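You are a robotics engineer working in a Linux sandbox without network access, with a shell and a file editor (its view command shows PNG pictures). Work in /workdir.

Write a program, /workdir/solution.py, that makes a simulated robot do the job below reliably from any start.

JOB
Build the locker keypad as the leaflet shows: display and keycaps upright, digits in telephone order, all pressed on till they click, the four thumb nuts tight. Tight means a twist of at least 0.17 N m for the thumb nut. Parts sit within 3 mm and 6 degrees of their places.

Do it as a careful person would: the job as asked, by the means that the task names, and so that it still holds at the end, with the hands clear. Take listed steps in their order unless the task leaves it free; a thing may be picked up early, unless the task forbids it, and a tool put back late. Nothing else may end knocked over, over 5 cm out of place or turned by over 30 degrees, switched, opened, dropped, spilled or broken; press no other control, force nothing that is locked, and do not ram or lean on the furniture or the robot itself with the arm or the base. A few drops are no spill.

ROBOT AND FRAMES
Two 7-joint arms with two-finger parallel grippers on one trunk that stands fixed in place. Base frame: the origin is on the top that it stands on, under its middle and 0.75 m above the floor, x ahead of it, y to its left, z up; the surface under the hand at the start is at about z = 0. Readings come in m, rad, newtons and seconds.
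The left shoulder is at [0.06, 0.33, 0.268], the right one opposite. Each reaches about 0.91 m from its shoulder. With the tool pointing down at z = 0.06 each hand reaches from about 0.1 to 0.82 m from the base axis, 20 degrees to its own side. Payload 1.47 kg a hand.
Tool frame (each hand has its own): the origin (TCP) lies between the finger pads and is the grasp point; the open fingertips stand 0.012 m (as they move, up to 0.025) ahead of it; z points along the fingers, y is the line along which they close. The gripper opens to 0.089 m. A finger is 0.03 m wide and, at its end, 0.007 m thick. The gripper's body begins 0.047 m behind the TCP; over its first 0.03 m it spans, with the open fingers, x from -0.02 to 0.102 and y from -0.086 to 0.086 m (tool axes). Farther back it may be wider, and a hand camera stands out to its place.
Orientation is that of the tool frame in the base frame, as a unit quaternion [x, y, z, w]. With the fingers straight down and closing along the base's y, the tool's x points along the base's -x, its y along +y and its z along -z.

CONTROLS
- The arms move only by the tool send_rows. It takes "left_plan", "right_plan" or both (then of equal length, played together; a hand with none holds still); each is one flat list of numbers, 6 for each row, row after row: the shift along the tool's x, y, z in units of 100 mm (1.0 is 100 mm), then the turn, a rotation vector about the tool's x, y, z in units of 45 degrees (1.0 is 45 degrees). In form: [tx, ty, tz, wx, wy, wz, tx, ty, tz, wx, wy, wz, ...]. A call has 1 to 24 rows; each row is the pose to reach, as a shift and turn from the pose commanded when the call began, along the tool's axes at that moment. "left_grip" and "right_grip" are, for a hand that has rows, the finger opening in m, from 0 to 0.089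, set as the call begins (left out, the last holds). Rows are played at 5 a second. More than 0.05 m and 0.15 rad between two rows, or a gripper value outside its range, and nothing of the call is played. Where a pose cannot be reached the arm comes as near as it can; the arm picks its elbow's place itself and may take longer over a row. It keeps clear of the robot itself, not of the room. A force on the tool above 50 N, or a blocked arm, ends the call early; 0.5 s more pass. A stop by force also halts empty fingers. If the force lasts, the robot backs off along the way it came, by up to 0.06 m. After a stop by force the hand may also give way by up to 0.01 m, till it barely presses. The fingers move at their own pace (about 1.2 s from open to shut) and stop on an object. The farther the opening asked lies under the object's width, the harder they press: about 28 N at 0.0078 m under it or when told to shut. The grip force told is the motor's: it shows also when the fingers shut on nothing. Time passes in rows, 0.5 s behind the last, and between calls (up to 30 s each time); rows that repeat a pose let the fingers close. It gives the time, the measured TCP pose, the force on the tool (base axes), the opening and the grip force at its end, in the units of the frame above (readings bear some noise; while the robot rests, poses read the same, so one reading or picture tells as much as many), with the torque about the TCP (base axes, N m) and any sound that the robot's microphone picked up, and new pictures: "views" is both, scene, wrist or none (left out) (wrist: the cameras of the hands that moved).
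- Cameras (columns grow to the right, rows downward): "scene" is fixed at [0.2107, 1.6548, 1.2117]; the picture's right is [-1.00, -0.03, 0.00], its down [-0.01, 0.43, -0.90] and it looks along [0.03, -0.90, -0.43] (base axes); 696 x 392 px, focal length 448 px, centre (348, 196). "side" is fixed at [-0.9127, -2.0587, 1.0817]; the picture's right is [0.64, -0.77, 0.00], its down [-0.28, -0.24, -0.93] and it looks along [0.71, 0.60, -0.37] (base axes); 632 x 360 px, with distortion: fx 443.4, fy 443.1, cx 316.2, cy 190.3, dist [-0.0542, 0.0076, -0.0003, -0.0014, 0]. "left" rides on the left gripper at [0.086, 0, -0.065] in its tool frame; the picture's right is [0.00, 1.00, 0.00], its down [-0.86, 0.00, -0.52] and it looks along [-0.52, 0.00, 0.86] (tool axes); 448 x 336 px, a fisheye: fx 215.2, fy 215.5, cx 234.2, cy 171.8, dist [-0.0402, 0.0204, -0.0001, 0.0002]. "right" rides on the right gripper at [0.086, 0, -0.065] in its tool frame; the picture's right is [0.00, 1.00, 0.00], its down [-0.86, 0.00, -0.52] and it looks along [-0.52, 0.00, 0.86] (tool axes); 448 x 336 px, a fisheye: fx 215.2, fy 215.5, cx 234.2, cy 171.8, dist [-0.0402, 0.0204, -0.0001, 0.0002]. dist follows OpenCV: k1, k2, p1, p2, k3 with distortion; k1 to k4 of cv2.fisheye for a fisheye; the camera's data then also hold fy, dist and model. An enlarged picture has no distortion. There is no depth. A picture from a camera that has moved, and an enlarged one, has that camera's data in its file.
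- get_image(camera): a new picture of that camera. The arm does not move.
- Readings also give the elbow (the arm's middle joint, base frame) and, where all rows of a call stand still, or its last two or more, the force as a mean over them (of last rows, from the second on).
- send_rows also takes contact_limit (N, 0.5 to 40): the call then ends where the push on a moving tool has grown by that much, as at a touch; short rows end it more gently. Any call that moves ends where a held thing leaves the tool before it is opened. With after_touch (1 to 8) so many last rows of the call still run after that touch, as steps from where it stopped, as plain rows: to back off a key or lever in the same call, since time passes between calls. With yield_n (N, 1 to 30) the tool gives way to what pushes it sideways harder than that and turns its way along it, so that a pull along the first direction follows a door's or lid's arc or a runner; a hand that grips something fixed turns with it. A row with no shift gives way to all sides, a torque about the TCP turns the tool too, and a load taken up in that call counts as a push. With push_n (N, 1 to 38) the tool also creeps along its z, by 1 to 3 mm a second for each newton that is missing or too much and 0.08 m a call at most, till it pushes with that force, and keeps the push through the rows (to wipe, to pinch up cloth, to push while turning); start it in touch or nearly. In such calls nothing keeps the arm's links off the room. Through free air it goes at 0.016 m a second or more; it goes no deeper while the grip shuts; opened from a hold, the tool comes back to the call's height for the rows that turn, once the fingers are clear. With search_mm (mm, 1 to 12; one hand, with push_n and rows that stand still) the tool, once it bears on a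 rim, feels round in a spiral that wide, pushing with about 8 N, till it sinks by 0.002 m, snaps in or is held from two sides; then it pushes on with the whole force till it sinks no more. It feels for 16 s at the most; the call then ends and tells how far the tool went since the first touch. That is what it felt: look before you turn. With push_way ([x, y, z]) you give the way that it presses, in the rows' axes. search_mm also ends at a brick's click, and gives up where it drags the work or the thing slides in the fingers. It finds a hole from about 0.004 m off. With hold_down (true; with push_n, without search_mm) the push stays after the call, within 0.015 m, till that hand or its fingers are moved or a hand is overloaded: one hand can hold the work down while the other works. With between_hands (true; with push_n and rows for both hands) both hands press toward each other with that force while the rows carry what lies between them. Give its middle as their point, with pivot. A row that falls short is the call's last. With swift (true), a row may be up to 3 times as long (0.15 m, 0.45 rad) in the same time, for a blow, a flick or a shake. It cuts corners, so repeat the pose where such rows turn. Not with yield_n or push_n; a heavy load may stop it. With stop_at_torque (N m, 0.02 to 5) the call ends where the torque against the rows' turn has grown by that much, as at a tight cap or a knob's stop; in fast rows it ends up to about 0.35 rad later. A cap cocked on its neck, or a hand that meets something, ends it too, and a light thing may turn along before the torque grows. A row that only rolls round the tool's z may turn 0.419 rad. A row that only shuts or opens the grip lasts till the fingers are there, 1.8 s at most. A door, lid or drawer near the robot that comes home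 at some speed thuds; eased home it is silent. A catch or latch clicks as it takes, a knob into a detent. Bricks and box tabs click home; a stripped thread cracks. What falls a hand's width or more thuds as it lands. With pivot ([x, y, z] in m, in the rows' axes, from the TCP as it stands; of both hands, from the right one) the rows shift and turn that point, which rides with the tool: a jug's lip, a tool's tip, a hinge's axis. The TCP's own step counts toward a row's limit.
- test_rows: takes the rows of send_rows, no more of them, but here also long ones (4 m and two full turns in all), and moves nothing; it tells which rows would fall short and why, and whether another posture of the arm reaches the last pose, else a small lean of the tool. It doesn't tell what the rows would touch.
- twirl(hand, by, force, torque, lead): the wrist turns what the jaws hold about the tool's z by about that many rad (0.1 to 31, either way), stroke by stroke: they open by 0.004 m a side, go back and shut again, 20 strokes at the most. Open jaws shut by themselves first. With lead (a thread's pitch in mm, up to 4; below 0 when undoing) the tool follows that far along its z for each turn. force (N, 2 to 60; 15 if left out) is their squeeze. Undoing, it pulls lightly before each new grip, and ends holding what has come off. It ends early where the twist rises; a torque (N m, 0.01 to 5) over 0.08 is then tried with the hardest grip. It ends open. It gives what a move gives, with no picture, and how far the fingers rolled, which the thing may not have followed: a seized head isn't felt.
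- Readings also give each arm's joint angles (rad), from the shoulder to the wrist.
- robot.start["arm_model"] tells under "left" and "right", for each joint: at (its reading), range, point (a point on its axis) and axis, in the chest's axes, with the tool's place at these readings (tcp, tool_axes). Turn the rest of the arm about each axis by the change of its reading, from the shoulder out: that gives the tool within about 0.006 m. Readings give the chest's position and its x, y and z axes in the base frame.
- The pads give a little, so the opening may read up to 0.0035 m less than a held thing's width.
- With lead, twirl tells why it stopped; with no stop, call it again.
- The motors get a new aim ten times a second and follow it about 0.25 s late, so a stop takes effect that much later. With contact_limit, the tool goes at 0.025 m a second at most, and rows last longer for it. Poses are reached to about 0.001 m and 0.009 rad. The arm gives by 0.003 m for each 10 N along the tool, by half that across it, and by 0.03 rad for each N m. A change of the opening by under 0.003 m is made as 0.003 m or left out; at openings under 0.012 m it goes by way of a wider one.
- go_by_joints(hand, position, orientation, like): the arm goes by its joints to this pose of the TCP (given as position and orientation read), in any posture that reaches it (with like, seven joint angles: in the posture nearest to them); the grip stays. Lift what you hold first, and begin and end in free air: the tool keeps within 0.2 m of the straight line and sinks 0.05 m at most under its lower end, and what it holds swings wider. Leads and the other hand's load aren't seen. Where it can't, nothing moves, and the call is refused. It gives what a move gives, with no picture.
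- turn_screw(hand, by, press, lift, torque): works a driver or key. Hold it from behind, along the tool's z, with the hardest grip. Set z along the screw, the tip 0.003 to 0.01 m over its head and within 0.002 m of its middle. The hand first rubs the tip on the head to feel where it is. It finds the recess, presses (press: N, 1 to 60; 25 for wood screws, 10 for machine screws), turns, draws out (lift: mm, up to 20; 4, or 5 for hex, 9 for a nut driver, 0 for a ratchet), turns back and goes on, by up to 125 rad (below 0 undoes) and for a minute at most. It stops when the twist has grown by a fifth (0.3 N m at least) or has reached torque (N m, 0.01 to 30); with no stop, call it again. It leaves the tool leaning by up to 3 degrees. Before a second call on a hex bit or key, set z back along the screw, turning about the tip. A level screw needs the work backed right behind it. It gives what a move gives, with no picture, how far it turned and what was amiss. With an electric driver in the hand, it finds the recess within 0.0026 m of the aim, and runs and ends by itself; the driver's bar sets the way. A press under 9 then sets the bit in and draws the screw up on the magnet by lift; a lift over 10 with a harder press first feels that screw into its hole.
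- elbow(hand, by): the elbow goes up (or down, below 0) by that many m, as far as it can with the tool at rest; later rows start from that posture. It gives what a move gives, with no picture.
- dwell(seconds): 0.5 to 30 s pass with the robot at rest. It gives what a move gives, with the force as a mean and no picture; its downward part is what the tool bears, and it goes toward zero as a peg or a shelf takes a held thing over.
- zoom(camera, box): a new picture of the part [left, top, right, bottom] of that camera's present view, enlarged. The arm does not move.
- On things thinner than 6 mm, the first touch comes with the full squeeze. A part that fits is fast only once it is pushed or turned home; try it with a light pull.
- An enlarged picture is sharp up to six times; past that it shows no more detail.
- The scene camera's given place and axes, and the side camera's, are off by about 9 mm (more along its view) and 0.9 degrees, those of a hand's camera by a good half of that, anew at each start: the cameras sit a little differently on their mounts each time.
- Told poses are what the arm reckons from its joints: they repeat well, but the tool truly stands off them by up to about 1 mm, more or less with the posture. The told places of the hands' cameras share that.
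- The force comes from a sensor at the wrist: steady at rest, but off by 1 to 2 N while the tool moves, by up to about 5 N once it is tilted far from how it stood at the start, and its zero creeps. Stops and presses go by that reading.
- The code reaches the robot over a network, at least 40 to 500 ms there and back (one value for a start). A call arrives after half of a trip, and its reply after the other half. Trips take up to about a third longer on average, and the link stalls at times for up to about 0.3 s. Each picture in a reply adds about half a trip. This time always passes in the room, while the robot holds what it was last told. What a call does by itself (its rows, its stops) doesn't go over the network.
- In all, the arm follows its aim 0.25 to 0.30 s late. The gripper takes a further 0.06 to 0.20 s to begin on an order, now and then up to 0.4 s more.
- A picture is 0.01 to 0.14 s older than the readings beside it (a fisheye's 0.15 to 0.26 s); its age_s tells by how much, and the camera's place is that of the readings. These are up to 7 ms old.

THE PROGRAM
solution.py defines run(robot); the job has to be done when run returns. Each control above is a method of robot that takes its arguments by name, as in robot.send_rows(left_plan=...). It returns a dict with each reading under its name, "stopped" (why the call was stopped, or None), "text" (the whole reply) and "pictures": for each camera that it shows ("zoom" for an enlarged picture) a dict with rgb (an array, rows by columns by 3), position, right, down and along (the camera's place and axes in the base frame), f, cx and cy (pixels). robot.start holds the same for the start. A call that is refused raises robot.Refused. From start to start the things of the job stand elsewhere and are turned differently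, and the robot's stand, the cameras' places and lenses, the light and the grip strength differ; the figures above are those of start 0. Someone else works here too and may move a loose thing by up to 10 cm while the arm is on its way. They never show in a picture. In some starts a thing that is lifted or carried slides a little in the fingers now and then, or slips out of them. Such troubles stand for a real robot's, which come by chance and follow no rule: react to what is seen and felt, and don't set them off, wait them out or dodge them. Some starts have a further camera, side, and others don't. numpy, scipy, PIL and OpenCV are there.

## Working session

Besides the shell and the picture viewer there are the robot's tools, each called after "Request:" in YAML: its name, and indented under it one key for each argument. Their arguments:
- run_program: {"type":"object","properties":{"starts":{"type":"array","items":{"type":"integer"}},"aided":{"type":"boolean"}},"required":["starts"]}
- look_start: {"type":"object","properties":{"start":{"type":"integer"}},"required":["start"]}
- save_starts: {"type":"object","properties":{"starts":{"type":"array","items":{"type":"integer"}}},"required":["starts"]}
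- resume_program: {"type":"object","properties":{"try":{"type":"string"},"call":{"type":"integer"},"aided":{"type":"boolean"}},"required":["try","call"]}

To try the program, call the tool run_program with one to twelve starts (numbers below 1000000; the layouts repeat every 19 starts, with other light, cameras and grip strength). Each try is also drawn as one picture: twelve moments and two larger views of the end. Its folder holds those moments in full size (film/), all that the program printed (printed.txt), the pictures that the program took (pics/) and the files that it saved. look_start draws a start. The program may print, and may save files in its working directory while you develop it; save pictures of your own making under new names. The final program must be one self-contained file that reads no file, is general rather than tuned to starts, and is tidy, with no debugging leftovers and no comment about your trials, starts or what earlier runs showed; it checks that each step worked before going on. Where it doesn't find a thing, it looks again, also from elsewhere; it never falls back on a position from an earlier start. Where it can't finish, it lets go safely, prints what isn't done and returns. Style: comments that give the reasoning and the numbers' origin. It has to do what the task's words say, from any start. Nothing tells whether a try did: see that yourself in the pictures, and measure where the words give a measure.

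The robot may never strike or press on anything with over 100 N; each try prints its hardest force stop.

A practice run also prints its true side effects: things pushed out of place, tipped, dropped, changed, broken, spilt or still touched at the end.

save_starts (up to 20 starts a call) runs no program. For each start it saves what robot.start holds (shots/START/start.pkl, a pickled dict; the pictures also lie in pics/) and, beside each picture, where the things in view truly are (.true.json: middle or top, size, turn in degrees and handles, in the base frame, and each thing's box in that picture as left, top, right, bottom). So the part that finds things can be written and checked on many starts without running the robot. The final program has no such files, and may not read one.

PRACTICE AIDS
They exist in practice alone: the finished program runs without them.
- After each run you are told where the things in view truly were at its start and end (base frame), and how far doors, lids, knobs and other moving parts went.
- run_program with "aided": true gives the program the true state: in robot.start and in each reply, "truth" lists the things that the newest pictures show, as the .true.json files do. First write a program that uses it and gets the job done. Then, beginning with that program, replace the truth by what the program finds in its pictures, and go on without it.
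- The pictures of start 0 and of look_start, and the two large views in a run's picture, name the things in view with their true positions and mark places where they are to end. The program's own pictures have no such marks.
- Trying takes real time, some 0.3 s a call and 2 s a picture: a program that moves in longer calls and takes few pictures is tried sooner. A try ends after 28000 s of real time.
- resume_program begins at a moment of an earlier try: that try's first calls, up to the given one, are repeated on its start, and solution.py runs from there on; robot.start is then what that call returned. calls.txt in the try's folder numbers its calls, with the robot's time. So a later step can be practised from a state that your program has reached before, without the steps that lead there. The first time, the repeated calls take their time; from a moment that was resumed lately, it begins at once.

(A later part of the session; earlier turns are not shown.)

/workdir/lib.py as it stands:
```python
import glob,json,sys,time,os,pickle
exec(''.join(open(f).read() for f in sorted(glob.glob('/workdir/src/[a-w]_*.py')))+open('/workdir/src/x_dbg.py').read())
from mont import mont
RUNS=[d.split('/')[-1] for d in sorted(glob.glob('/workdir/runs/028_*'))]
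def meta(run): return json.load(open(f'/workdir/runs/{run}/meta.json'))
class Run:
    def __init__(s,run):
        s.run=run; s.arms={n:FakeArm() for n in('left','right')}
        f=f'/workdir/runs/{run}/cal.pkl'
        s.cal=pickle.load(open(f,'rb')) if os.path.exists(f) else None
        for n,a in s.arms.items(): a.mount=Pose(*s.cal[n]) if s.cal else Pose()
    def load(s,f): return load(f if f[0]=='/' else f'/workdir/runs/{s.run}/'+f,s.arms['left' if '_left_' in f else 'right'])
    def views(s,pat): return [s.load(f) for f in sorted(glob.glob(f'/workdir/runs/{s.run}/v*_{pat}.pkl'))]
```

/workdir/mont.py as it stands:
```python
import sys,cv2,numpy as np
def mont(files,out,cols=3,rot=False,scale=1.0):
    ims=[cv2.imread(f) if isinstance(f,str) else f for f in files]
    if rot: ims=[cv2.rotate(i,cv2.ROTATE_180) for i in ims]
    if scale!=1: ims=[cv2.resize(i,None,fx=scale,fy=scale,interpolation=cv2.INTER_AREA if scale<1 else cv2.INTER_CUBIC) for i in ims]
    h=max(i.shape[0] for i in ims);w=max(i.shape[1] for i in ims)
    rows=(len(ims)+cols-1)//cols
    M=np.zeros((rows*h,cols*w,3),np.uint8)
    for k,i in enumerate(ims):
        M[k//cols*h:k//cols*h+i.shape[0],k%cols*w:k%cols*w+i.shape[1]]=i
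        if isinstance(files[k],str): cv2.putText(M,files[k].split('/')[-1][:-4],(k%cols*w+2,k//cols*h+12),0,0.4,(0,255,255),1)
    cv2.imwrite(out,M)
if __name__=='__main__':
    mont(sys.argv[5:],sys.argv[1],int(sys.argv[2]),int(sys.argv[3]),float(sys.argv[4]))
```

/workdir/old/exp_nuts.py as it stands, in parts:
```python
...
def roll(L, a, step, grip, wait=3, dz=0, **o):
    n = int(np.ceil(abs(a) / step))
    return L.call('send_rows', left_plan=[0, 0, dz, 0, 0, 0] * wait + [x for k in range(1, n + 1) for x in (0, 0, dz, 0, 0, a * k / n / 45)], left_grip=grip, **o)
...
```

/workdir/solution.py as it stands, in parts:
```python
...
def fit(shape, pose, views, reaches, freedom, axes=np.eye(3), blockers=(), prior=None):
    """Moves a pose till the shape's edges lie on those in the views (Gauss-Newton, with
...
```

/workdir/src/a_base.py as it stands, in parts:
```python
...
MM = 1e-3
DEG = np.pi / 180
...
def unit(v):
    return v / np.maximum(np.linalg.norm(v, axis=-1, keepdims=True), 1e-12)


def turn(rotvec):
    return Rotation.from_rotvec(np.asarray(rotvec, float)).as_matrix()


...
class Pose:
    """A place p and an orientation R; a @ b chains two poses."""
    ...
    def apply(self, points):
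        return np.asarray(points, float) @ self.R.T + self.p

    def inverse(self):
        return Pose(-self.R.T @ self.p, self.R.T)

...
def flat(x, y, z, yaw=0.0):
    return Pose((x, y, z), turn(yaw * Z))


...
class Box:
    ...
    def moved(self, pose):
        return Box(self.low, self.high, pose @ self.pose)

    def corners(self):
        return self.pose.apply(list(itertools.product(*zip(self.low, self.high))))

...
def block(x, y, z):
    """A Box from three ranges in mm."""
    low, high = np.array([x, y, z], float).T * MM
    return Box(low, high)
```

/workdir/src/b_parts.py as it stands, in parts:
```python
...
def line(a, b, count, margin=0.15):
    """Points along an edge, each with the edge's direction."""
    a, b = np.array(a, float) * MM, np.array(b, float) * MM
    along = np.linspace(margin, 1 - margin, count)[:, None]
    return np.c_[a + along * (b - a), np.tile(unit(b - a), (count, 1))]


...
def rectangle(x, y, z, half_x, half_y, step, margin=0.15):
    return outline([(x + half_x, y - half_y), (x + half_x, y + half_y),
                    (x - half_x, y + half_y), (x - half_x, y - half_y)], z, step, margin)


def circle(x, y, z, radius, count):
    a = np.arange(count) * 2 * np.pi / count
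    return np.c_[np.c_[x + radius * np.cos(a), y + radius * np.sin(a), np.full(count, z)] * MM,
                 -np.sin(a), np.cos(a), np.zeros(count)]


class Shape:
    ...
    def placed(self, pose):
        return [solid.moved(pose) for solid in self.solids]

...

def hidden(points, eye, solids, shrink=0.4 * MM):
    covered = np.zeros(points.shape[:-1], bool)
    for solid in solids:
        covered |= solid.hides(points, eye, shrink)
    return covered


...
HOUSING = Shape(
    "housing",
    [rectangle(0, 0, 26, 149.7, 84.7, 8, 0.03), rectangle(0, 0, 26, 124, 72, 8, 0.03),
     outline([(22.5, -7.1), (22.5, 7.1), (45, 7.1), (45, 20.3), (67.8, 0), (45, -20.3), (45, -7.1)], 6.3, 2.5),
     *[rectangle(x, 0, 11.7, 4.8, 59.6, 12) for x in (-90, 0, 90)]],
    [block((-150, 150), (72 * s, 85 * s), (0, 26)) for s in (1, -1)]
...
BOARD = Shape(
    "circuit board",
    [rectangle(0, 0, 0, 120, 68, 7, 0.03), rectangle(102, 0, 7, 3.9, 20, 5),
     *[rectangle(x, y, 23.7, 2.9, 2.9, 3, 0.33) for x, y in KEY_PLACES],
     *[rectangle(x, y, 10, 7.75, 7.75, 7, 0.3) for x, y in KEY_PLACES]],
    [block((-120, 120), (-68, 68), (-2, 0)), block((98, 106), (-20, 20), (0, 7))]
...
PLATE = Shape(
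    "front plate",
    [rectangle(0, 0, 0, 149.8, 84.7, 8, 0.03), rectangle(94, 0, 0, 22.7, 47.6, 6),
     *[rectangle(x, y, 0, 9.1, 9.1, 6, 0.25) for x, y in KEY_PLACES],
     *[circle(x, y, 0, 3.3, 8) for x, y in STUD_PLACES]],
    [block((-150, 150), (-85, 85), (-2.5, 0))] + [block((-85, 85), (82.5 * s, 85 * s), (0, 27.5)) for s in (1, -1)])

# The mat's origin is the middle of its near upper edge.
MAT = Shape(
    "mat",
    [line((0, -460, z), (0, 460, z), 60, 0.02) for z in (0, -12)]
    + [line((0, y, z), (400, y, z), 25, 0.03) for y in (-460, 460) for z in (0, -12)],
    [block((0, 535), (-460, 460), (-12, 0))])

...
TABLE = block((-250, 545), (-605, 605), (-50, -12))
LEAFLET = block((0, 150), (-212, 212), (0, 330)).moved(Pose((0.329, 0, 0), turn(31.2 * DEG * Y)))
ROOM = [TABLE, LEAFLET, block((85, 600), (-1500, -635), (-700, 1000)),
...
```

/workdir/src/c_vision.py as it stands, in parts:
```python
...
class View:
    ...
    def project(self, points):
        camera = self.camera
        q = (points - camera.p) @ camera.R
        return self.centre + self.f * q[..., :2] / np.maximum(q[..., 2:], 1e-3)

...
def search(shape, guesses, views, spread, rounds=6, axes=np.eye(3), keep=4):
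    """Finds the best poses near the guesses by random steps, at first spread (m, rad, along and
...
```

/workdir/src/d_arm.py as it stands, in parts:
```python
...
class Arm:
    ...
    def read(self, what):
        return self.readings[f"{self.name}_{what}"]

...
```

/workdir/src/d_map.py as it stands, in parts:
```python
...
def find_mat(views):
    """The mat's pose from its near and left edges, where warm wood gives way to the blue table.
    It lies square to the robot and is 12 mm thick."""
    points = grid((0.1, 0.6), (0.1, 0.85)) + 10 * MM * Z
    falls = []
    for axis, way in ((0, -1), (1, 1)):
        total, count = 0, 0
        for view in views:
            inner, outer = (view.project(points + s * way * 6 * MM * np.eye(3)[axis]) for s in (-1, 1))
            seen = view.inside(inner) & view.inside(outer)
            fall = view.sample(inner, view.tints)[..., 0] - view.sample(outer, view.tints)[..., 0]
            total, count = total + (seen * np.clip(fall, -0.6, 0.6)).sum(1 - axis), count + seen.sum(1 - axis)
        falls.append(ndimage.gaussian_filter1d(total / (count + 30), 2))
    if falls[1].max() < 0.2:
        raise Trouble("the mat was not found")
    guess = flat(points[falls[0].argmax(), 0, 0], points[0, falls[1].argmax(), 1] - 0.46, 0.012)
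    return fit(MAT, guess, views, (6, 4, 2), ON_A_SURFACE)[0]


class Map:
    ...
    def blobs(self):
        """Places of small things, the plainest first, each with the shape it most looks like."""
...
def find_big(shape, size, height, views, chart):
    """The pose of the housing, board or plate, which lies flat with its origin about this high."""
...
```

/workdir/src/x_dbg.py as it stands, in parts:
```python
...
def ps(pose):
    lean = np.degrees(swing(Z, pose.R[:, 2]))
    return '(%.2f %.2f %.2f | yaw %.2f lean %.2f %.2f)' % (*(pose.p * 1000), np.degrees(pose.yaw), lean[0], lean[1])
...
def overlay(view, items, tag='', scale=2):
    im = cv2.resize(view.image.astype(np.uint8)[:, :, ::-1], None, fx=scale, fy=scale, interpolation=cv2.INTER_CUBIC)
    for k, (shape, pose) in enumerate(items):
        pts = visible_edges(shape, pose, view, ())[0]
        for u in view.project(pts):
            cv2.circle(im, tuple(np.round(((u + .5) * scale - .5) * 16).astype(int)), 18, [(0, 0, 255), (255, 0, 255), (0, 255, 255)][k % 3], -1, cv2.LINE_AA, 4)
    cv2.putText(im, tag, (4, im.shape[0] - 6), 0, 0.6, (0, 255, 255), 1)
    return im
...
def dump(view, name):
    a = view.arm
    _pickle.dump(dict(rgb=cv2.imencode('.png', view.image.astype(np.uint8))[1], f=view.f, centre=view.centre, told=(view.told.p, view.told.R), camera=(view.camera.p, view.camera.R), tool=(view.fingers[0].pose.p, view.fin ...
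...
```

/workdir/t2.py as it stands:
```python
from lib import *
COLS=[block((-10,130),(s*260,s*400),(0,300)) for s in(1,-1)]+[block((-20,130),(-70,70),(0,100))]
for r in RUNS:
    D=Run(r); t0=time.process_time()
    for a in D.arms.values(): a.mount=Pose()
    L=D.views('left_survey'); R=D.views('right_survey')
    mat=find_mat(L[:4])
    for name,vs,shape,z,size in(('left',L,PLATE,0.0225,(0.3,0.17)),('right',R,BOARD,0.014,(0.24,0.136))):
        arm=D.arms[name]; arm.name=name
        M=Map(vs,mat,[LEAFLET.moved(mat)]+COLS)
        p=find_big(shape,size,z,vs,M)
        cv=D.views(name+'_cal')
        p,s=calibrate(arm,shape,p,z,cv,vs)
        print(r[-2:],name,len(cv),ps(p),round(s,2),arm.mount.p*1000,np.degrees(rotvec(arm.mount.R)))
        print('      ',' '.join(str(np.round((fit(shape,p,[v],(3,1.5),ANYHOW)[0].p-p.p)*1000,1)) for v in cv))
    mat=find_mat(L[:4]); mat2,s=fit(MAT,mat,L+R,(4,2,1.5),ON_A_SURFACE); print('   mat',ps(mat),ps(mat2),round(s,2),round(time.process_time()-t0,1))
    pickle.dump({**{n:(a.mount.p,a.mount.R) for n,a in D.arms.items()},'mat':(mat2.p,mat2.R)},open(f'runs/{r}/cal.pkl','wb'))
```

View /workdir/start0/pics/000_scene.png

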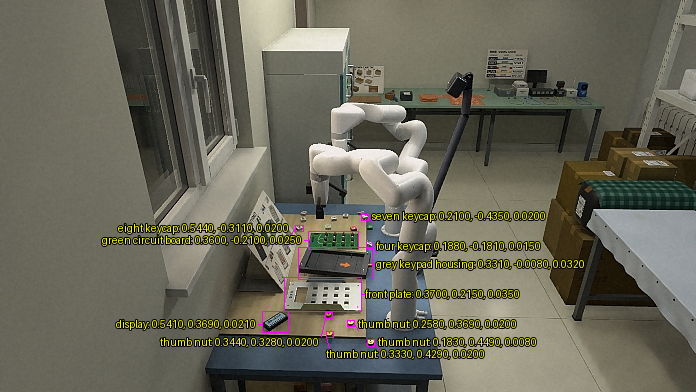

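```bash
cd /workdir && cat > t3.py <<'E'
from lib import *
COLS=[block((-10,130),(s*260,s*400),(0,300)) for s in(1,-1)]+[block((-20,130),(-70,70),(0,100))]
ims=[]
for r in RUNS:
    D=Run(r); t0=time.process_time()
    L=D.views('left_survey'); R=D.views('right_survey')
    mat=Pose(*D.cal['mat'])
    M=Map(L+R,mat,[LEAFLET.moved(mat)]+COLS)
    big={}
    for shape,z,size in((PLATE,0.0225,(0.3,0.17)),(BOARD,0.014,(0.24,0.136)),(HOUSING,0.012,(0.3,0.17))):
        try: big[shape]=find_big(shape,size,z,L+R,M)
        except Trouble as e: print(e)
    print(r,[ps(p) for p in big.values()])
    solids=[s for sh,p in big.items() for s in sh.placed(p)]
    M=Map(L+R,mat,[LEAFLET.moved(mat)]+COLS+solids)
    B=M.blobs()
    T=[t for t in meta(r)['truth'] if max(t['size'])<0.1]
    im=cv2.cvtColor((M.odd*200+40*(M.seen>0)).astype(np.uint8),cv2.COLOR_GRAY2BGR)
    im=cv2.resize(im,None,fx=1.5,fy=1.5)
    cnt={}
    for p,k in B:
        q=(mat.inverse().apply(p)[:2]-[-0.12,-0.596])/CELL*1.5
        cv2.circle(im,(int(q[1]),int(q[0])),14,dict(nut=(0,255,255),cap=(0,0,255),display=(255,0,0))[k],1); cnt[k]=cnt.get(k,0)+1
    print('  ',cnt,round(time.process_time()-t0,1),[ (t['name'].split()[0],min((round(1000*np.linalg.norm(p[:2]-t['centre'][:2])),k[0]) for p,k in B)) for t in T])
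    ims.append(im)
mont(ims,'v/m.png',2)
E
python3 t3.py
```

```text
028_start19 ['(370.27 214.96 22.55 | yaw 0.01 lean 0.04 0.13)', '(360.47 -208.97 14.57 | yaw -0.07 lean 0.18 -0.00)', '(339.46 -8.68 12.29 | yaw 172.36 lean -0.14 0.05)']
   {'nut': 4, 'cap': 27} 13.1 [('display', (27, 'c')), ('thumb', (4, 'n')), ('thumb', (2, 'n')), ('thumb', (0, 'n')), ('thumb', (3, 'n')), ('one', (2, 'c')), ('two', (3, 'c')), ('three', (7, 'c')), ('four', (0, 'c')), ('five', (4, 'c')), ('six', (0, 'c')), ('seven', (3, 'c')), ('eight', (6, 'c'))]
028_start21 ['(369.95 315.26 22.42 | yaw 0.54 lean -0.13 0.01)', '(360.37 -110.08 13.09 | yaw 0.32 lean -0.17 0.01)', '(362.26 81.67 11.81 | yaw -0.14 lean 0.07 0.04)']
   {'display': 1, 'nut': 4, 'cap': 21} 12.3 [('display', (4, 'd')), ('thumb', (2, 'n')), ('thumb', (3, 'n')), ('thumb', (5, 'n')), ('thumb', (4, 'n')), ('one', (2, 'c')), ('two', (3, 'c')), ('three', (6, 'c')), ('four', (1, 'c')), ('five', (10, 'c')), ('six', (2, 'c')), ('seven', (3, 'c')), ('eight', (4, 'c'))]
028_start24 ['(370.21 314.47 22.21 | yaw 0.28 lean 0.10 0.03)', '(360.64 -109.74 13.86 | yaw -0.18 lean 0.19 -0.06)', '(362.03 79.45 11.45 | yaw 0.30 lean -0.18 0.15)']
   {'cap': 29, 'nut': 3} 13.6 [('display', (10, 'c')), ('thumb', (3, 'n')), ('thumb', (1, 'c')), ('thumb', (1, 'n')), ('thumb', (3, 'n')), ('one', (2, 'c')), ('two', (3, 'c')), ('three', (5, 'c')), ('four', (5, 'c')), ('five', (3, 'c')), ('six', (3, 'c')), ('seven', (2, 'c')), ('eight', (4, 'c'))]
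028_start28 ['(370.36 314.50 22.30 | yaw 0.06 lean 0.09 -0.01)', '(360.62 -108.86 14.98 | yaw -0.08 lean 0.14 0.00)', '(362.65 79.76 11.94 | yaw 0.08 lean -0.17 -0.13)']
   {'nut': 4, 'cap': 27} 13.4 [('display', (5, 'c')), ('thumb', (2, 'n')), ('thumb', (3, 'n')), ('thumb', (2, 'n')), ('thumb', (2, 'n')), ('one', (1, 'c')), ('two', (3, 'c')), ('three', (5, 'c')), ('four', (1, 'c')), ('five', (3, 'c')), ('six', (3, 'c')), ('seven', (5, 'c')), ('eight', (5, 'c'))]
028_start30 ['(370.48 314.65 22.47 | yaw 0.21 lean -0.04 0.05)', '(360.37 -109.17 14.61 | yaw -0.24 lean 0.14 0.05)', '(362.39 79.91 12.79 | yaw 0.12 lean -0.14 0.18)']
   {'cap': 24, 'nut': 4} 12.3 [('display', (17, 'c')), ('thumb', (3, 'n')), ('thumb', (1, 'n')), ('thumb', (2, 'n')), ('one', (4, 'c')), ('two', (2, 'c')), ('three', (5, 'c')), ('four', (6, 'c')), ('five', (8, 'c')), ('six', (4, 'c')), ('seven', (1, 'c')), ('eight', (2, 'c')), ('nine', (1, 'c')), ('thumb', (4, 'n'))]
028_start31 ['(370.30 415.41 20.87 | yaw 0.28 lean 0.07 -0.19)', '(358.64 -9.59 15.20 | yaw -0.02 lean 0.16 0.06)', '(362.81 179.79 12.43 | yaw 0.18 lean -0.14 0.02)']
   {'display': 1, 'nut': 4, 'cap': 26} 15.1 [('display', (2, 'd')), ('thumb', (3, 'n')), ('thumb', (1, 'n')), ('thumb', (4, 'n')), ('thumb', (3, 'n')), ('one', (3, 'c')), ('two', (1, 'c')), ('three', (5, 'c')), ('four', (4, 'c')), ('five', (5, 'c')), ('six', (1, 'c')), ('seven', (6, 'c')), ('eight', (4, 'c'))]
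028_start33 ['(369.34 214.85 22.46 | yaw 0.22 lean -0.01 0.03)', '(360.32 -209.35 15.56 | yaw 0.18 lean 0.15 0.05)', '(361.47 -20.22 12.15 | yaw 0.37 lean -0.13 0.03)']
   {'nut': 4, 'cap': 25} 12.1 [('display', (8, 'c')), ('thumb', (1, 'n')), ('thumb', (2, 'n')), ('thumb', (5, 'n')), ('thumb', (2, 'n')), ('one', (6, 'c')), ('two', (3, 'c')), ('three', (3, 'c')), ('four', (1, 'c')), ('five', (3, 'c')), ('six', (5, 'c')), ('seven', (3, 'c')), ('eight', (3, 'c'))]
028_start34 ['(370.39 165.50 22.51 | yaw -0.05 lean -0.00 0.01)', '(359.51 -259.38 14.36 | yaw -0.15 lean -0.10 0.03)', '(362.76 -69.64 12.12 | yaw -179.98 lean 0.01 0.01)']
   {'nut': 4, 'cap': 26} 13.0 [('display', (8, 'c')), ('thumb', (1, 'n')), ('thumb', (3, 'n')), ('thumb', (2, 'n')), ('thumb', (2, 'n')), ('one', (4, 'c')), ('two', (4, 'c')), ('three', (1, 'c')), ('four', (3, 'c')), ('five', (3, 'c')), ('six', (4, 'c')), ('seven', (2, 'c')), ('eight', (6, 'c'))]
028_start35 ['(370.25 414.78 22.91 | yaw 0.07 lean -0.02 0.03)', '(358.50 -9.80 14.46 | yaw -0.01 lean 0.00 0.12)', '(362.09 180.01 11.92 | yaw 0.05 lean 0.02 -0.08)']
   {'nut': 4, 'cap': 28} 14.4 [('display', (16, 'c')), ('thumb', (3, 'n')), ('thumb', (3, 'n')), ('thumb', (2, 'n')), ('thumb', (2, 'n')), ('one', (2, 'c')), ('two', (6, 'c')), ('three', (2, 'c')), ('four', (0, 'c')), ('five', (1, 'c')), ('six', (2, 'c')), ('seven', (3, 'c')), ('eight', (4, 'c'))]
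028_start36 ['(369.93 314.85 22.27 | yaw -0.06 lean 0.11 -0.00)', '(360.82 -109.16 14.61 | yaw -0.08 lean 0.25 0.04)', '(361.97 79.91 11.98 | yaw -0.08 lean -0.30 0.01)']
   {'display': 1, 'nut': 3, 'cap': 31} 12.9 [('display', (1, 'd')), ('thumb', (2, 'n')), ('thumb', (4, 'n')), ('thumb', (2, 'c')), ('thumb', (4, 'n')), ('one', (5, 'c')), ('two', (2, 'c')), ('three', (1, 'c')), ('four', (7, 'c')), ('five', (4, 'c')), ('six', (2, 'c')), ('seven', (2, 'c')), ('eight', (3, 'c'))]
```

View /workdir/v/m.png

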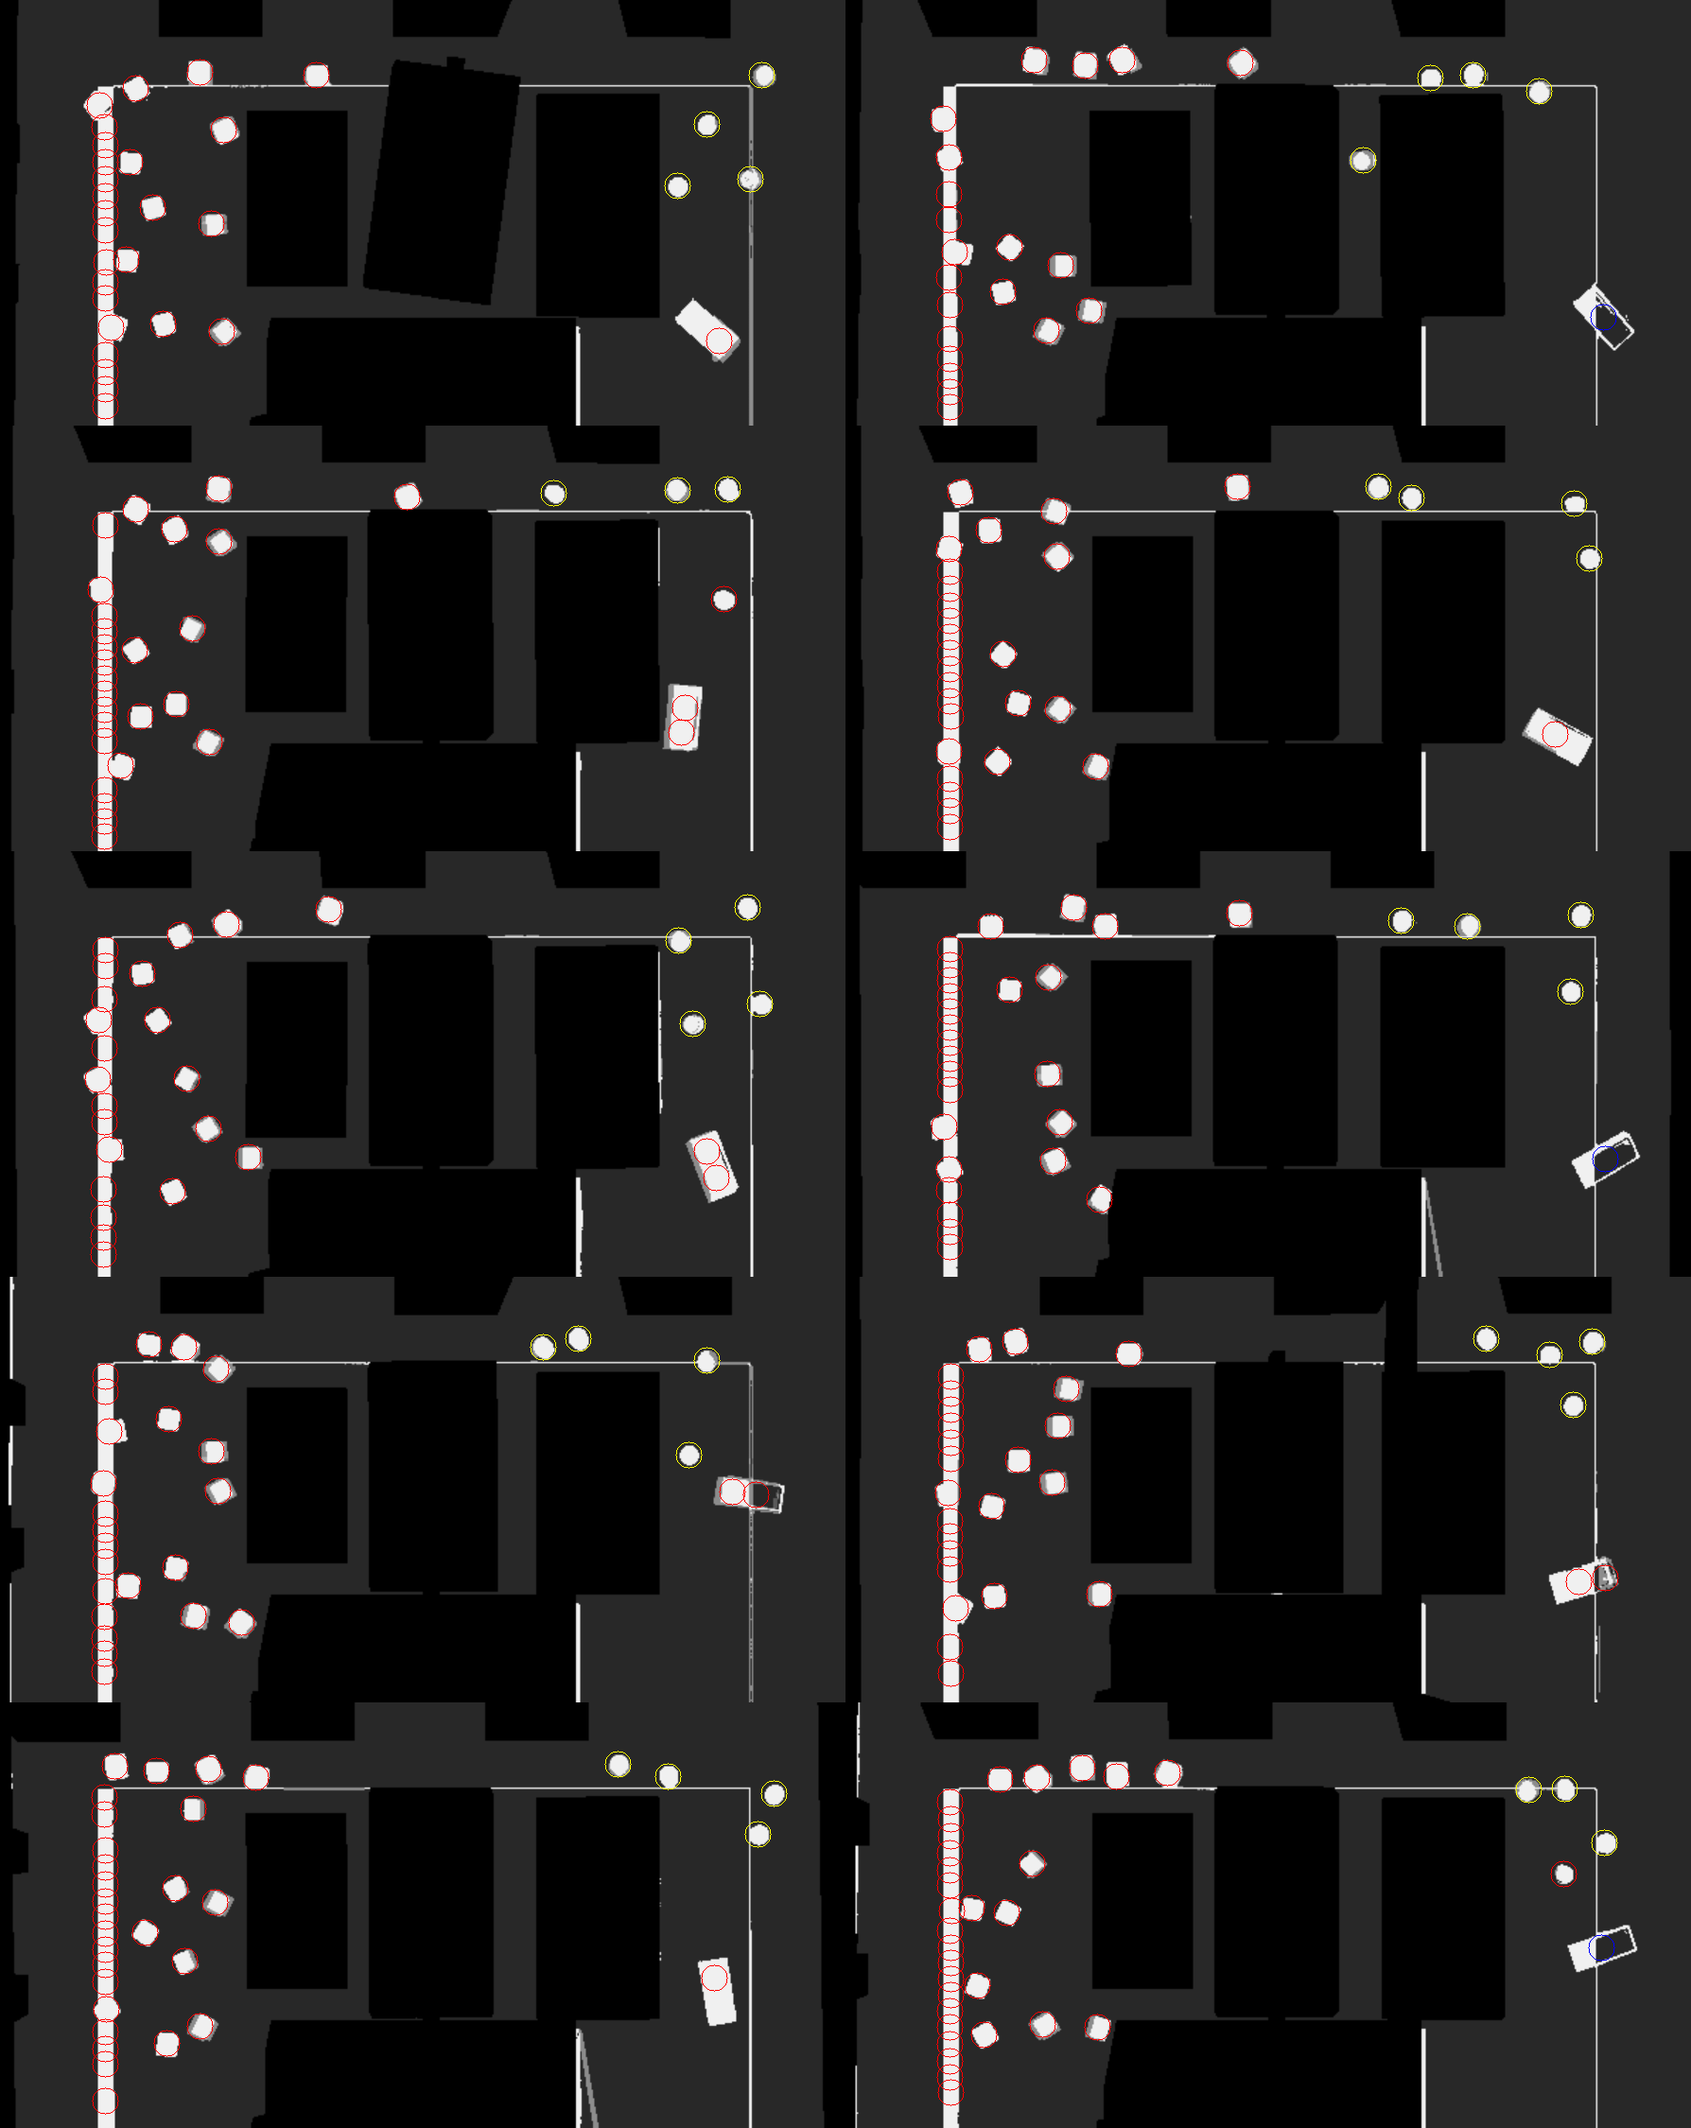

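```bash
cd /workdir && sed -i 's/line((0, -460, z), (0, 460, z)/line((0, -450, z), (0, 450, z)/; s/for y in (-460, 460) for z/for y in (-450, 450) for z/; s/block((0, 535), (-460, 460)/block((0, 535), (-450, 450)/; s/(-212, 212), (0, 330)/(-210, 210), (0, 330)/' src/b_parts.py && sed -i 's/1\] - 0.46, 0.012/1] - 0.45, 0.012/' src/d_map.py && python3 t2.py | grep mat; cat > t4.py <<'E'
from lib import *
D=Run(sys.argv[1]); vs=[v for k in sys.argv[3:] for v in D.views(k)]
mont([v.rgb[:,:,::-1].copy() for v in vs],'v/m.png',int(sys.argv[2]),scale=0.7)
E
python3 t4.py 028_start33 6 one two four six thumb display
```

```text
   mat (200.95 -20.32 11.86 | yaw 0.02 lean -0.06 0.03) (201.32 -20.73 11.86 | yaw 0.05 lean -0.01 0.01) 0.72 12.2
   mat (201.54 80.79 11.99 | yaw 0.08 lean -0.00 -0.00) (201.51 80.51 12.00 | yaw 0.09 lean -0.02 -0.00) 0.75 13.7
   mat (201.08 79.17 12.00 | yaw 0.02 lean -0.01 0.00) (201.31 79.32 11.99 | yaw 0.10 lean 0.00 0.00) 0.61 11.8
   mat (201.40 79.08 12.00 | yaw 0.02 lean -0.01 0.00) (201.52 79.26 11.99 | yaw 0.02 lean -0.00 0.00) 0.78 11.9
   mat (201.54 79.46 12.00 | yaw 0.04 lean 0.00 -0.00) (201.25 79.65 12.00 | yaw -0.01 lean -0.01 -0.00) 0.76 11.5
   mat (201.82 180.40 11.99 | yaw 0.13 lean 0.01 0.00) (201.64 180.60 11.97 | yaw 0.08 lean 0.03 0.00) 0.88 12.4
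   mat (201.02 -21.25 11.95 | yaw 0.24 lean -0.02 0.01) (200.36 -21.06 11.95 | yaw 0.18 lean -0.05 0.03) 0.75 12.4
   mat (201.18 -69.98 11.98 | yaw -0.04 lean -0.01 -0.00) (200.89 -69.71 11.95 | yaw -0.09 lean -0.02 0.00) 0.78 13.2
   mat (201.18 178.79 11.99 | yaw 0.02 lean -0.01 -0.00) (200.25 179.47 12.00 | yaw -0.18 lean -0.02 -0.00) 0.83 14.2
   mat (200.89 78.95 12.00 | yaw 0.02 lean -0.01 0.00) (201.20 78.75 11.99 | yaw 0.10 lean -0.01 -0.00) 0.62 14.1
```

View /workdir/v/m.png

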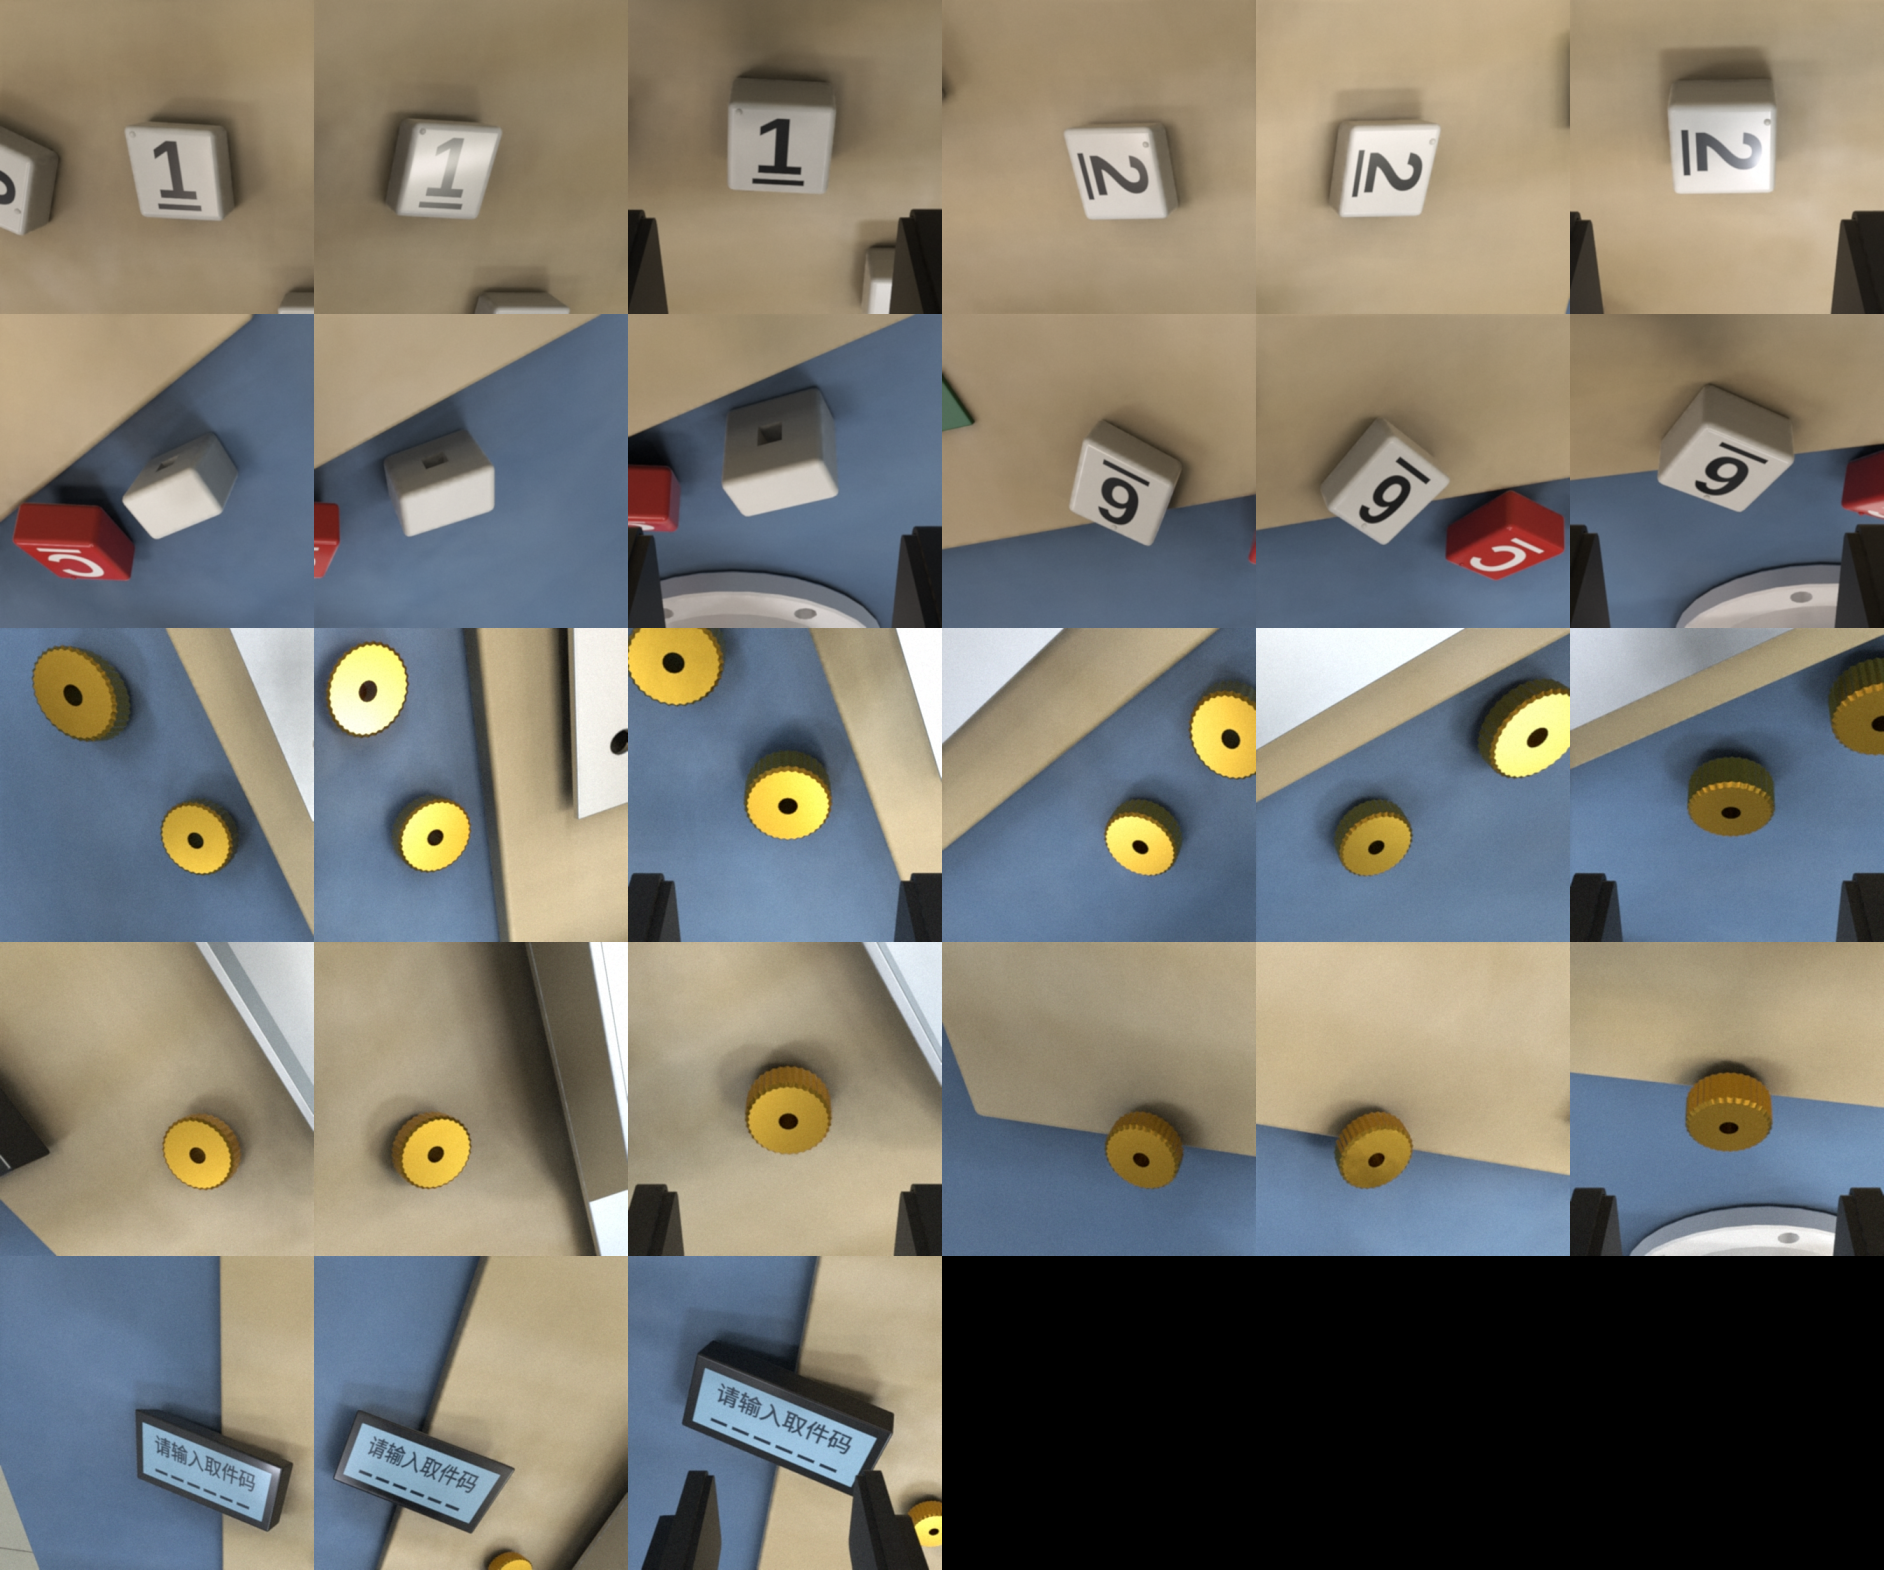

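```bash
cd /workdir && python3 - <<'E'
s=open('src/b_parts.py').read()
new='''class SmallShape(Shape):
    """A convex part, whose edges each lie between two faces. An edge is an outline where one
    face is turned to the eye and the other away; between two seen faces it is only a crease.
    Each row of edges: point, direction, the faces' normals, rounding, weight as a crease."""

    def __init__(self, name, edges, solids):
        self.name, self.solids = name, solids
        self.points, self.first, self.second, self.rounding, self.crease = np.split(np.vstack(edges), [6, 9, 12, 13], 1)

    def facing(self, eyes):
        a, b = (eyes @ normal.T - (self.points[:, :3] * normal).sum(1) for normal in (self.first, self.second))
        return a, b, (a * b < 0) + (np.minimum(a, b) > 0) * self.crease[:, 0]

    def seen_from(self, eye):
        a, b, weights = self.facing(eye)
        # On a rounded edge the outline runs where the line of sight grazes it.
        normal = unit(np.where((a * b < 0)[:, None], abs(b)[:, None] * self.first + abs(a)[:, None] * self.second,
                               self.first + self.second))
        edges = np.c_[self.points[:, :3] + self.rounding * (normal - self.first - self.second), self.points[:, 3:]]
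        return edges[weights > 0.5], np.zeros((weights > 0.5).sum(), bool)

    def edges_from(self, eyes, most):
        points = self.points[:, :3] - 0.3 * self.rounding * (self.first + self.second)
        weights = self.facing(eyes)[2].astype(np.float32)
        used = np.flatnonzero(weights.any(0))
        used = used[::len(used) // (2 * most) + 1]
        return points[used].astype(np.float32), self.points[used, 3:].astype(np.float32), weights[:, used]


def between(edges, first, second, rounding=0.0, crease=1.0):
    return np.hstack([edges, *(np.broadcast_to(v, (len(edges), 3)) for v in (first, second)),
                      np.tile([rounding * MM, crease], (len(edges), 1))])


def rounded_box(half, rounding, step, crease):
    edges = []
    for k, a, b in itertools.product(range(3), (1, -1), (1, -1)):
        along, first, second = np.roll(np.eye(3), -k, 0) * [[1], [a], [b]]
        middle = (first + second) * half
        edges.append(between(line(middle - along * half, middle + along * half, round(2 * half[k] / step)),
                             first, second, rounding, crease))
    return edges


def rim(z, radius, count, face, slope=0.0):
    """A round edge between a flat face and a wall that leans toward it by a slope."""
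    edges = circle(0, 0, z, radius, count)
    return between(edges, face, unit(unit(edges[:, :3] * [1, 1, 0]) + slope * face))


def hidden('''
s=s.replace('def hidden(',new,1)
s=s.replace('''# The mat's origin''','''# The origins of cap and display are their middles. A cap has a square socket underneath.
CAP = SmallShape("keycap", rounded_box(np.array([14, 14, 8.5]), 1.5, 3.5, 0.4), [block((-14, 14), (-14, 14), (-8.5, 8.5))])
DISPLAY = SmallShape(
    "display", [*rounded_box(np.array([20, 45, 9]), 1.0, 7, 0.1), between(rectangle(0, 0, 9, 15.5, 39.5, 5, 0.1), Z, Z)],
    [block((-20, 20), (-45, 45), (-9, 9))])

# A nut's origin is the middle of its knurled disc, which stands on a boss.
NUT = SmallShape(
    "thumb nut",
    [rim(5, 12.1, 24, Z), rim(-5, 12.1, 24, -Z), rim(-10, 6.5, 12, -Z, 1.2),
     between(circle(0, 0, 5, 2.5, 10), Z, Z), between(circle(0, 0, -10, 2.5, 10), -Z, -Z),
     *[between(line(turn(a * Z) @ (12.3, 0, -5), turn(a * Z) @ (12.3, 0, 5), 3, 0.25),
               turn((a - 0.2) * Z) @ X, turn((a + 0.2) * Z) @ X, crease=0) for a in np.arange(16) * np.pi / 8]],
    [block((-11.5, 11.5), (-5, 5), (-5, 5)).moved(flat(0, 0, 0, k * np.pi / 4)) for k in range(4)]
    + [block((-5.5, 5.5), (-5.5, 5.5), (-10, 0))])

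# The mat's origin''')
open('src/b_parts.py','w').write(s)
E
cat > t5.py <<'E'
from lib import *
def groups(r):
    M=meta(r)['meta']; G={}
    for m in M:
        if 'truth' in m: G.setdefault(json.dumps(m['truth']),[]).append(m['name'])
    return [(json.loads(k),v) for k,v in G.items()]
def lowest(shape,R): return -min((s.corners()@R.T)[:,2].min() for s in shape.solids)
def rests(shape):
    period={'keycap':90,'display':180,'thumb nut':15}[shape.name]
    tilts={'keycap':(0,22,36,90),'display':(0,13),'thumb nut':(0,20,40,60,90,140,180)}[shape.name]
    out=[]
    for tilt in tilts:
        for az in (np.arange(0,360,30) if tilt%180 else [0]):
            for yaw in (np.arange(0,period,15) if tilt<90 or shape is not CAP else [0]):
                out.append(turn(az*DEG*Z)@turn(tilt*DEG*Y)@turn((yaw-az*(tilt<90))*DEG*Z))
    return out
def find_small(shape,place,views):
    guesses=[Pose((*place[:2],z+lowest(shape,R)),R) for R in rests(shape) for z in (0,0.012)]
    best=search(shape,guesses,views,np.array([4*MM,4*MM,2*MM,0.12,0.12,0.12]),rounds=7,keep=4)
    return max((fit(shape,p,views,(6,4,3,2),ANYHOW) for p in best[:2]),key=lambda x:x[1])
if __name__=='__main__':
  rng=np.random.default_rng(1); res={}
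  for r in [r for r in RUNS if r[-2:] in sys.argv[1:]] or RUNS:
    D=Run(r); ims=[]
    for t,names in groups(r):
        vs=[D.load(n) for n in names]; shape=CAP if 'keycap' in t['name'] else NUT if 'nut' in t['name'] else DISPLAY
        t0=time.process_time()
        p,s=find_small(shape,np.array(t['centre'])+rng.normal(size=3)*3*MM,vs)
        c=p.apply([0,0,-0.0025]) if shape is NUT else p.p
        print(r[-2:],t['name'][:7].ljust(7),'err',np.round((c-t['centre'])*1000,1),'tilt %.1f/%d'%(p.tilt/DEG,t['tilt']),'share %.2f'%s,'%.1fs'%(time.process_time()-t0))
        res[r,names[0]]=(p.p,p.R)
        ims+=[overlay(v,[(shape,p)],'',1) for v in vs]
    mont(ims,'v/m%s.png'%r[-2:],9,scale=0.5)
  pickle.dump(res,open('v/small.pkl','wb'))
E
python3 t5.py 33 19 21
```

```text
19 thumb n err [ 0.2 -1.4 -4.7] tilt 4.8/0 share 0.58 0.7s
19 display err [-0.3 -0.4 -0.5] tilt 3.6/0 share 0.67 0.5s
19 thumb n err [-0.4 -0.  -1.6] tilt 4.6/0 share 0.86 0.7s
19 thumb n err [-0.7 -0.4 -2.1] tilt 2.6/0 share 0.82 0.8s
19 thumb n err [-0.2  0.2 -1. ] tilt 178.9/180 share 0.76 0.7s
19 four ke err [ 0.1  1.1 -2.6] tilt 32.1/33 share 0.95 0.4s
19 eight k err [-0.5  1.  -4.2] tilt 11.1/0 share 0.78 0.5s
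19 five ke err [ 0.2  1.1 -3.7] tilt 0.6/0 share 0.87 0.5s
19 one key err [ 0.7  0.8 -1.6] tilt 1.6/0 share 0.87 0.4s
19 three k err [ 0.8  0.8 -0.8] tilt 0.5/0 share 0.90 0.5s
19 six key err [ 0.6  0.8 -2.2] tilt 5.8/0 share 0.90 0.4s
19 seven k err [ 0.   1.  -2.5] tilt 6.7/0 share 0.87 0.5s
19 two key err [-0.1  0.7 -2.7] tilt 26.0/27 share 0.98 0.5s
21 thumb n err [ 1.3  0.3 -3. ] tilt 5.4/0 share 0.69 0.6s
21 thumb n err [-0.1 -0.4 -0.8] tilt 35.1/35 share 0.72 0.8s
21 thumb n err [-1.9  1.1 -2.4] tilt 2.9/0 share 0.65 0.8s
21 display err [ 2.2 -0.8  0.9] tilt 8.9/13 share 0.64 0.6s
21 thumb n err [-2.2  0.6 -3. ] tilt 7.4/0 share 0.67 0.7s
21 seven k err [-1.4 -1.2  5.2] tilt 10.4/0 share 0.73 0.5s
21 two key err [-0.3 -0.8 -1.6] tilt 1.2/0 share 0.91 0.4s
21 three k err [-0.2  0.1 -0.9] tilt 1.6/0 share 0.83 0.4s
21 one key err [-0.4 -0.2 -1.1] tilt 1.9/0 share 0.81 0.4s
21 eight k err [ 0.5  0.3 -0.1] tilt 1.6/0 share 0.72 0.4s
21 five ke err [ 0.2  0.1 -0.5] tilt 1.7/0 share 0.79 0.5s
21 six key err [-0.3 -0.1 -0.8] tilt 25.3/33 share 0.62 0.4s
21 four ke err [-0.2 -0.5 -1. ] tilt 2.7/0 share 0.75 0.4s
33 thumb n err [ 0.1  0.6 -1.2] tilt 6.1/0 share 0.69 0.8s
33 thumb n err [-0.4 -0.3 -0.9] tilt 3.6/0 share 0.72 0.7s
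33 thumb n err [ 0.2 -0.6 -0.7] tilt 5.8/0 share 0.90 0.6s
33 thumb n err [-0.5 -0.6 -1.5] tilt 4.9/0 share 0.69 0.7s
33 display err [-0.8 -0.2 -1.2] tilt 15.3/15 share 0.68 0.5s
33 six key err [ 0.7  0.6 -1.2] tilt 1.3/0 share 0.84 0.5s
33 five ke err [ 0.8  0.6 -1.3] tilt 1.2/0 share 0.88 0.5s
33 seven k err [ 0.   1.2 -3.1] tilt 7.8/0 share 0.76 0.5s
33 one key err [ 1.1  0.6 -0.5] tilt 2.3/0 share 0.83 0.4s
33 eight k err [ 0.9  0.8 -0.6] tilt 6.0/0 share 0.69 0.4s
33 three k err [ 0.8  1.3 -2. ] tilt 3.6/0 share 0.88 0.5s
33 two key err [ 1.1  0.3 -1. ] tilt 4.0/0 share 0.90 0.5s
33 four ke err [ 0.7  1.  -1.1] tilt 86.1/90 share 0.87 0.5s
```

```bash
cd /workdir && cat > t6.py <<'E'
from t5 import *
res=pickle.load(open('v/small.pkl','rb'))
ims=[]
for a in sys.argv[1:]:
    n,k=a.split(':'); r='028_start'+n; D=Run(r)
    t,names=groups(r)[int(k)]; vs=[D.load(n) for n in names]; shape=CAP if 'keycap' in t['name'] else NUT if 'nut' in t['name'] else DISPLAY
    p=Pose(*res[r,names[0]])
    for v in vs:
        im=overlay(v,[(shape,p)],'',2); c=(v.project(p.p)*2).astype(int); h=220 if shape is not DISPLAY else 330
        ims.append(cv2.resize(cv2.getRectSubPix(im,(2*h,2*h),tuple(map(float,c))),(330,330),interpolation=cv2.INTER_AREA))
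mont(ims,'v/m.png',6)
E
python3 t6.py 19:0 19:1 19:6 19:7 21:5 21:11 21:2 21:3
```

```text
(no output)
```

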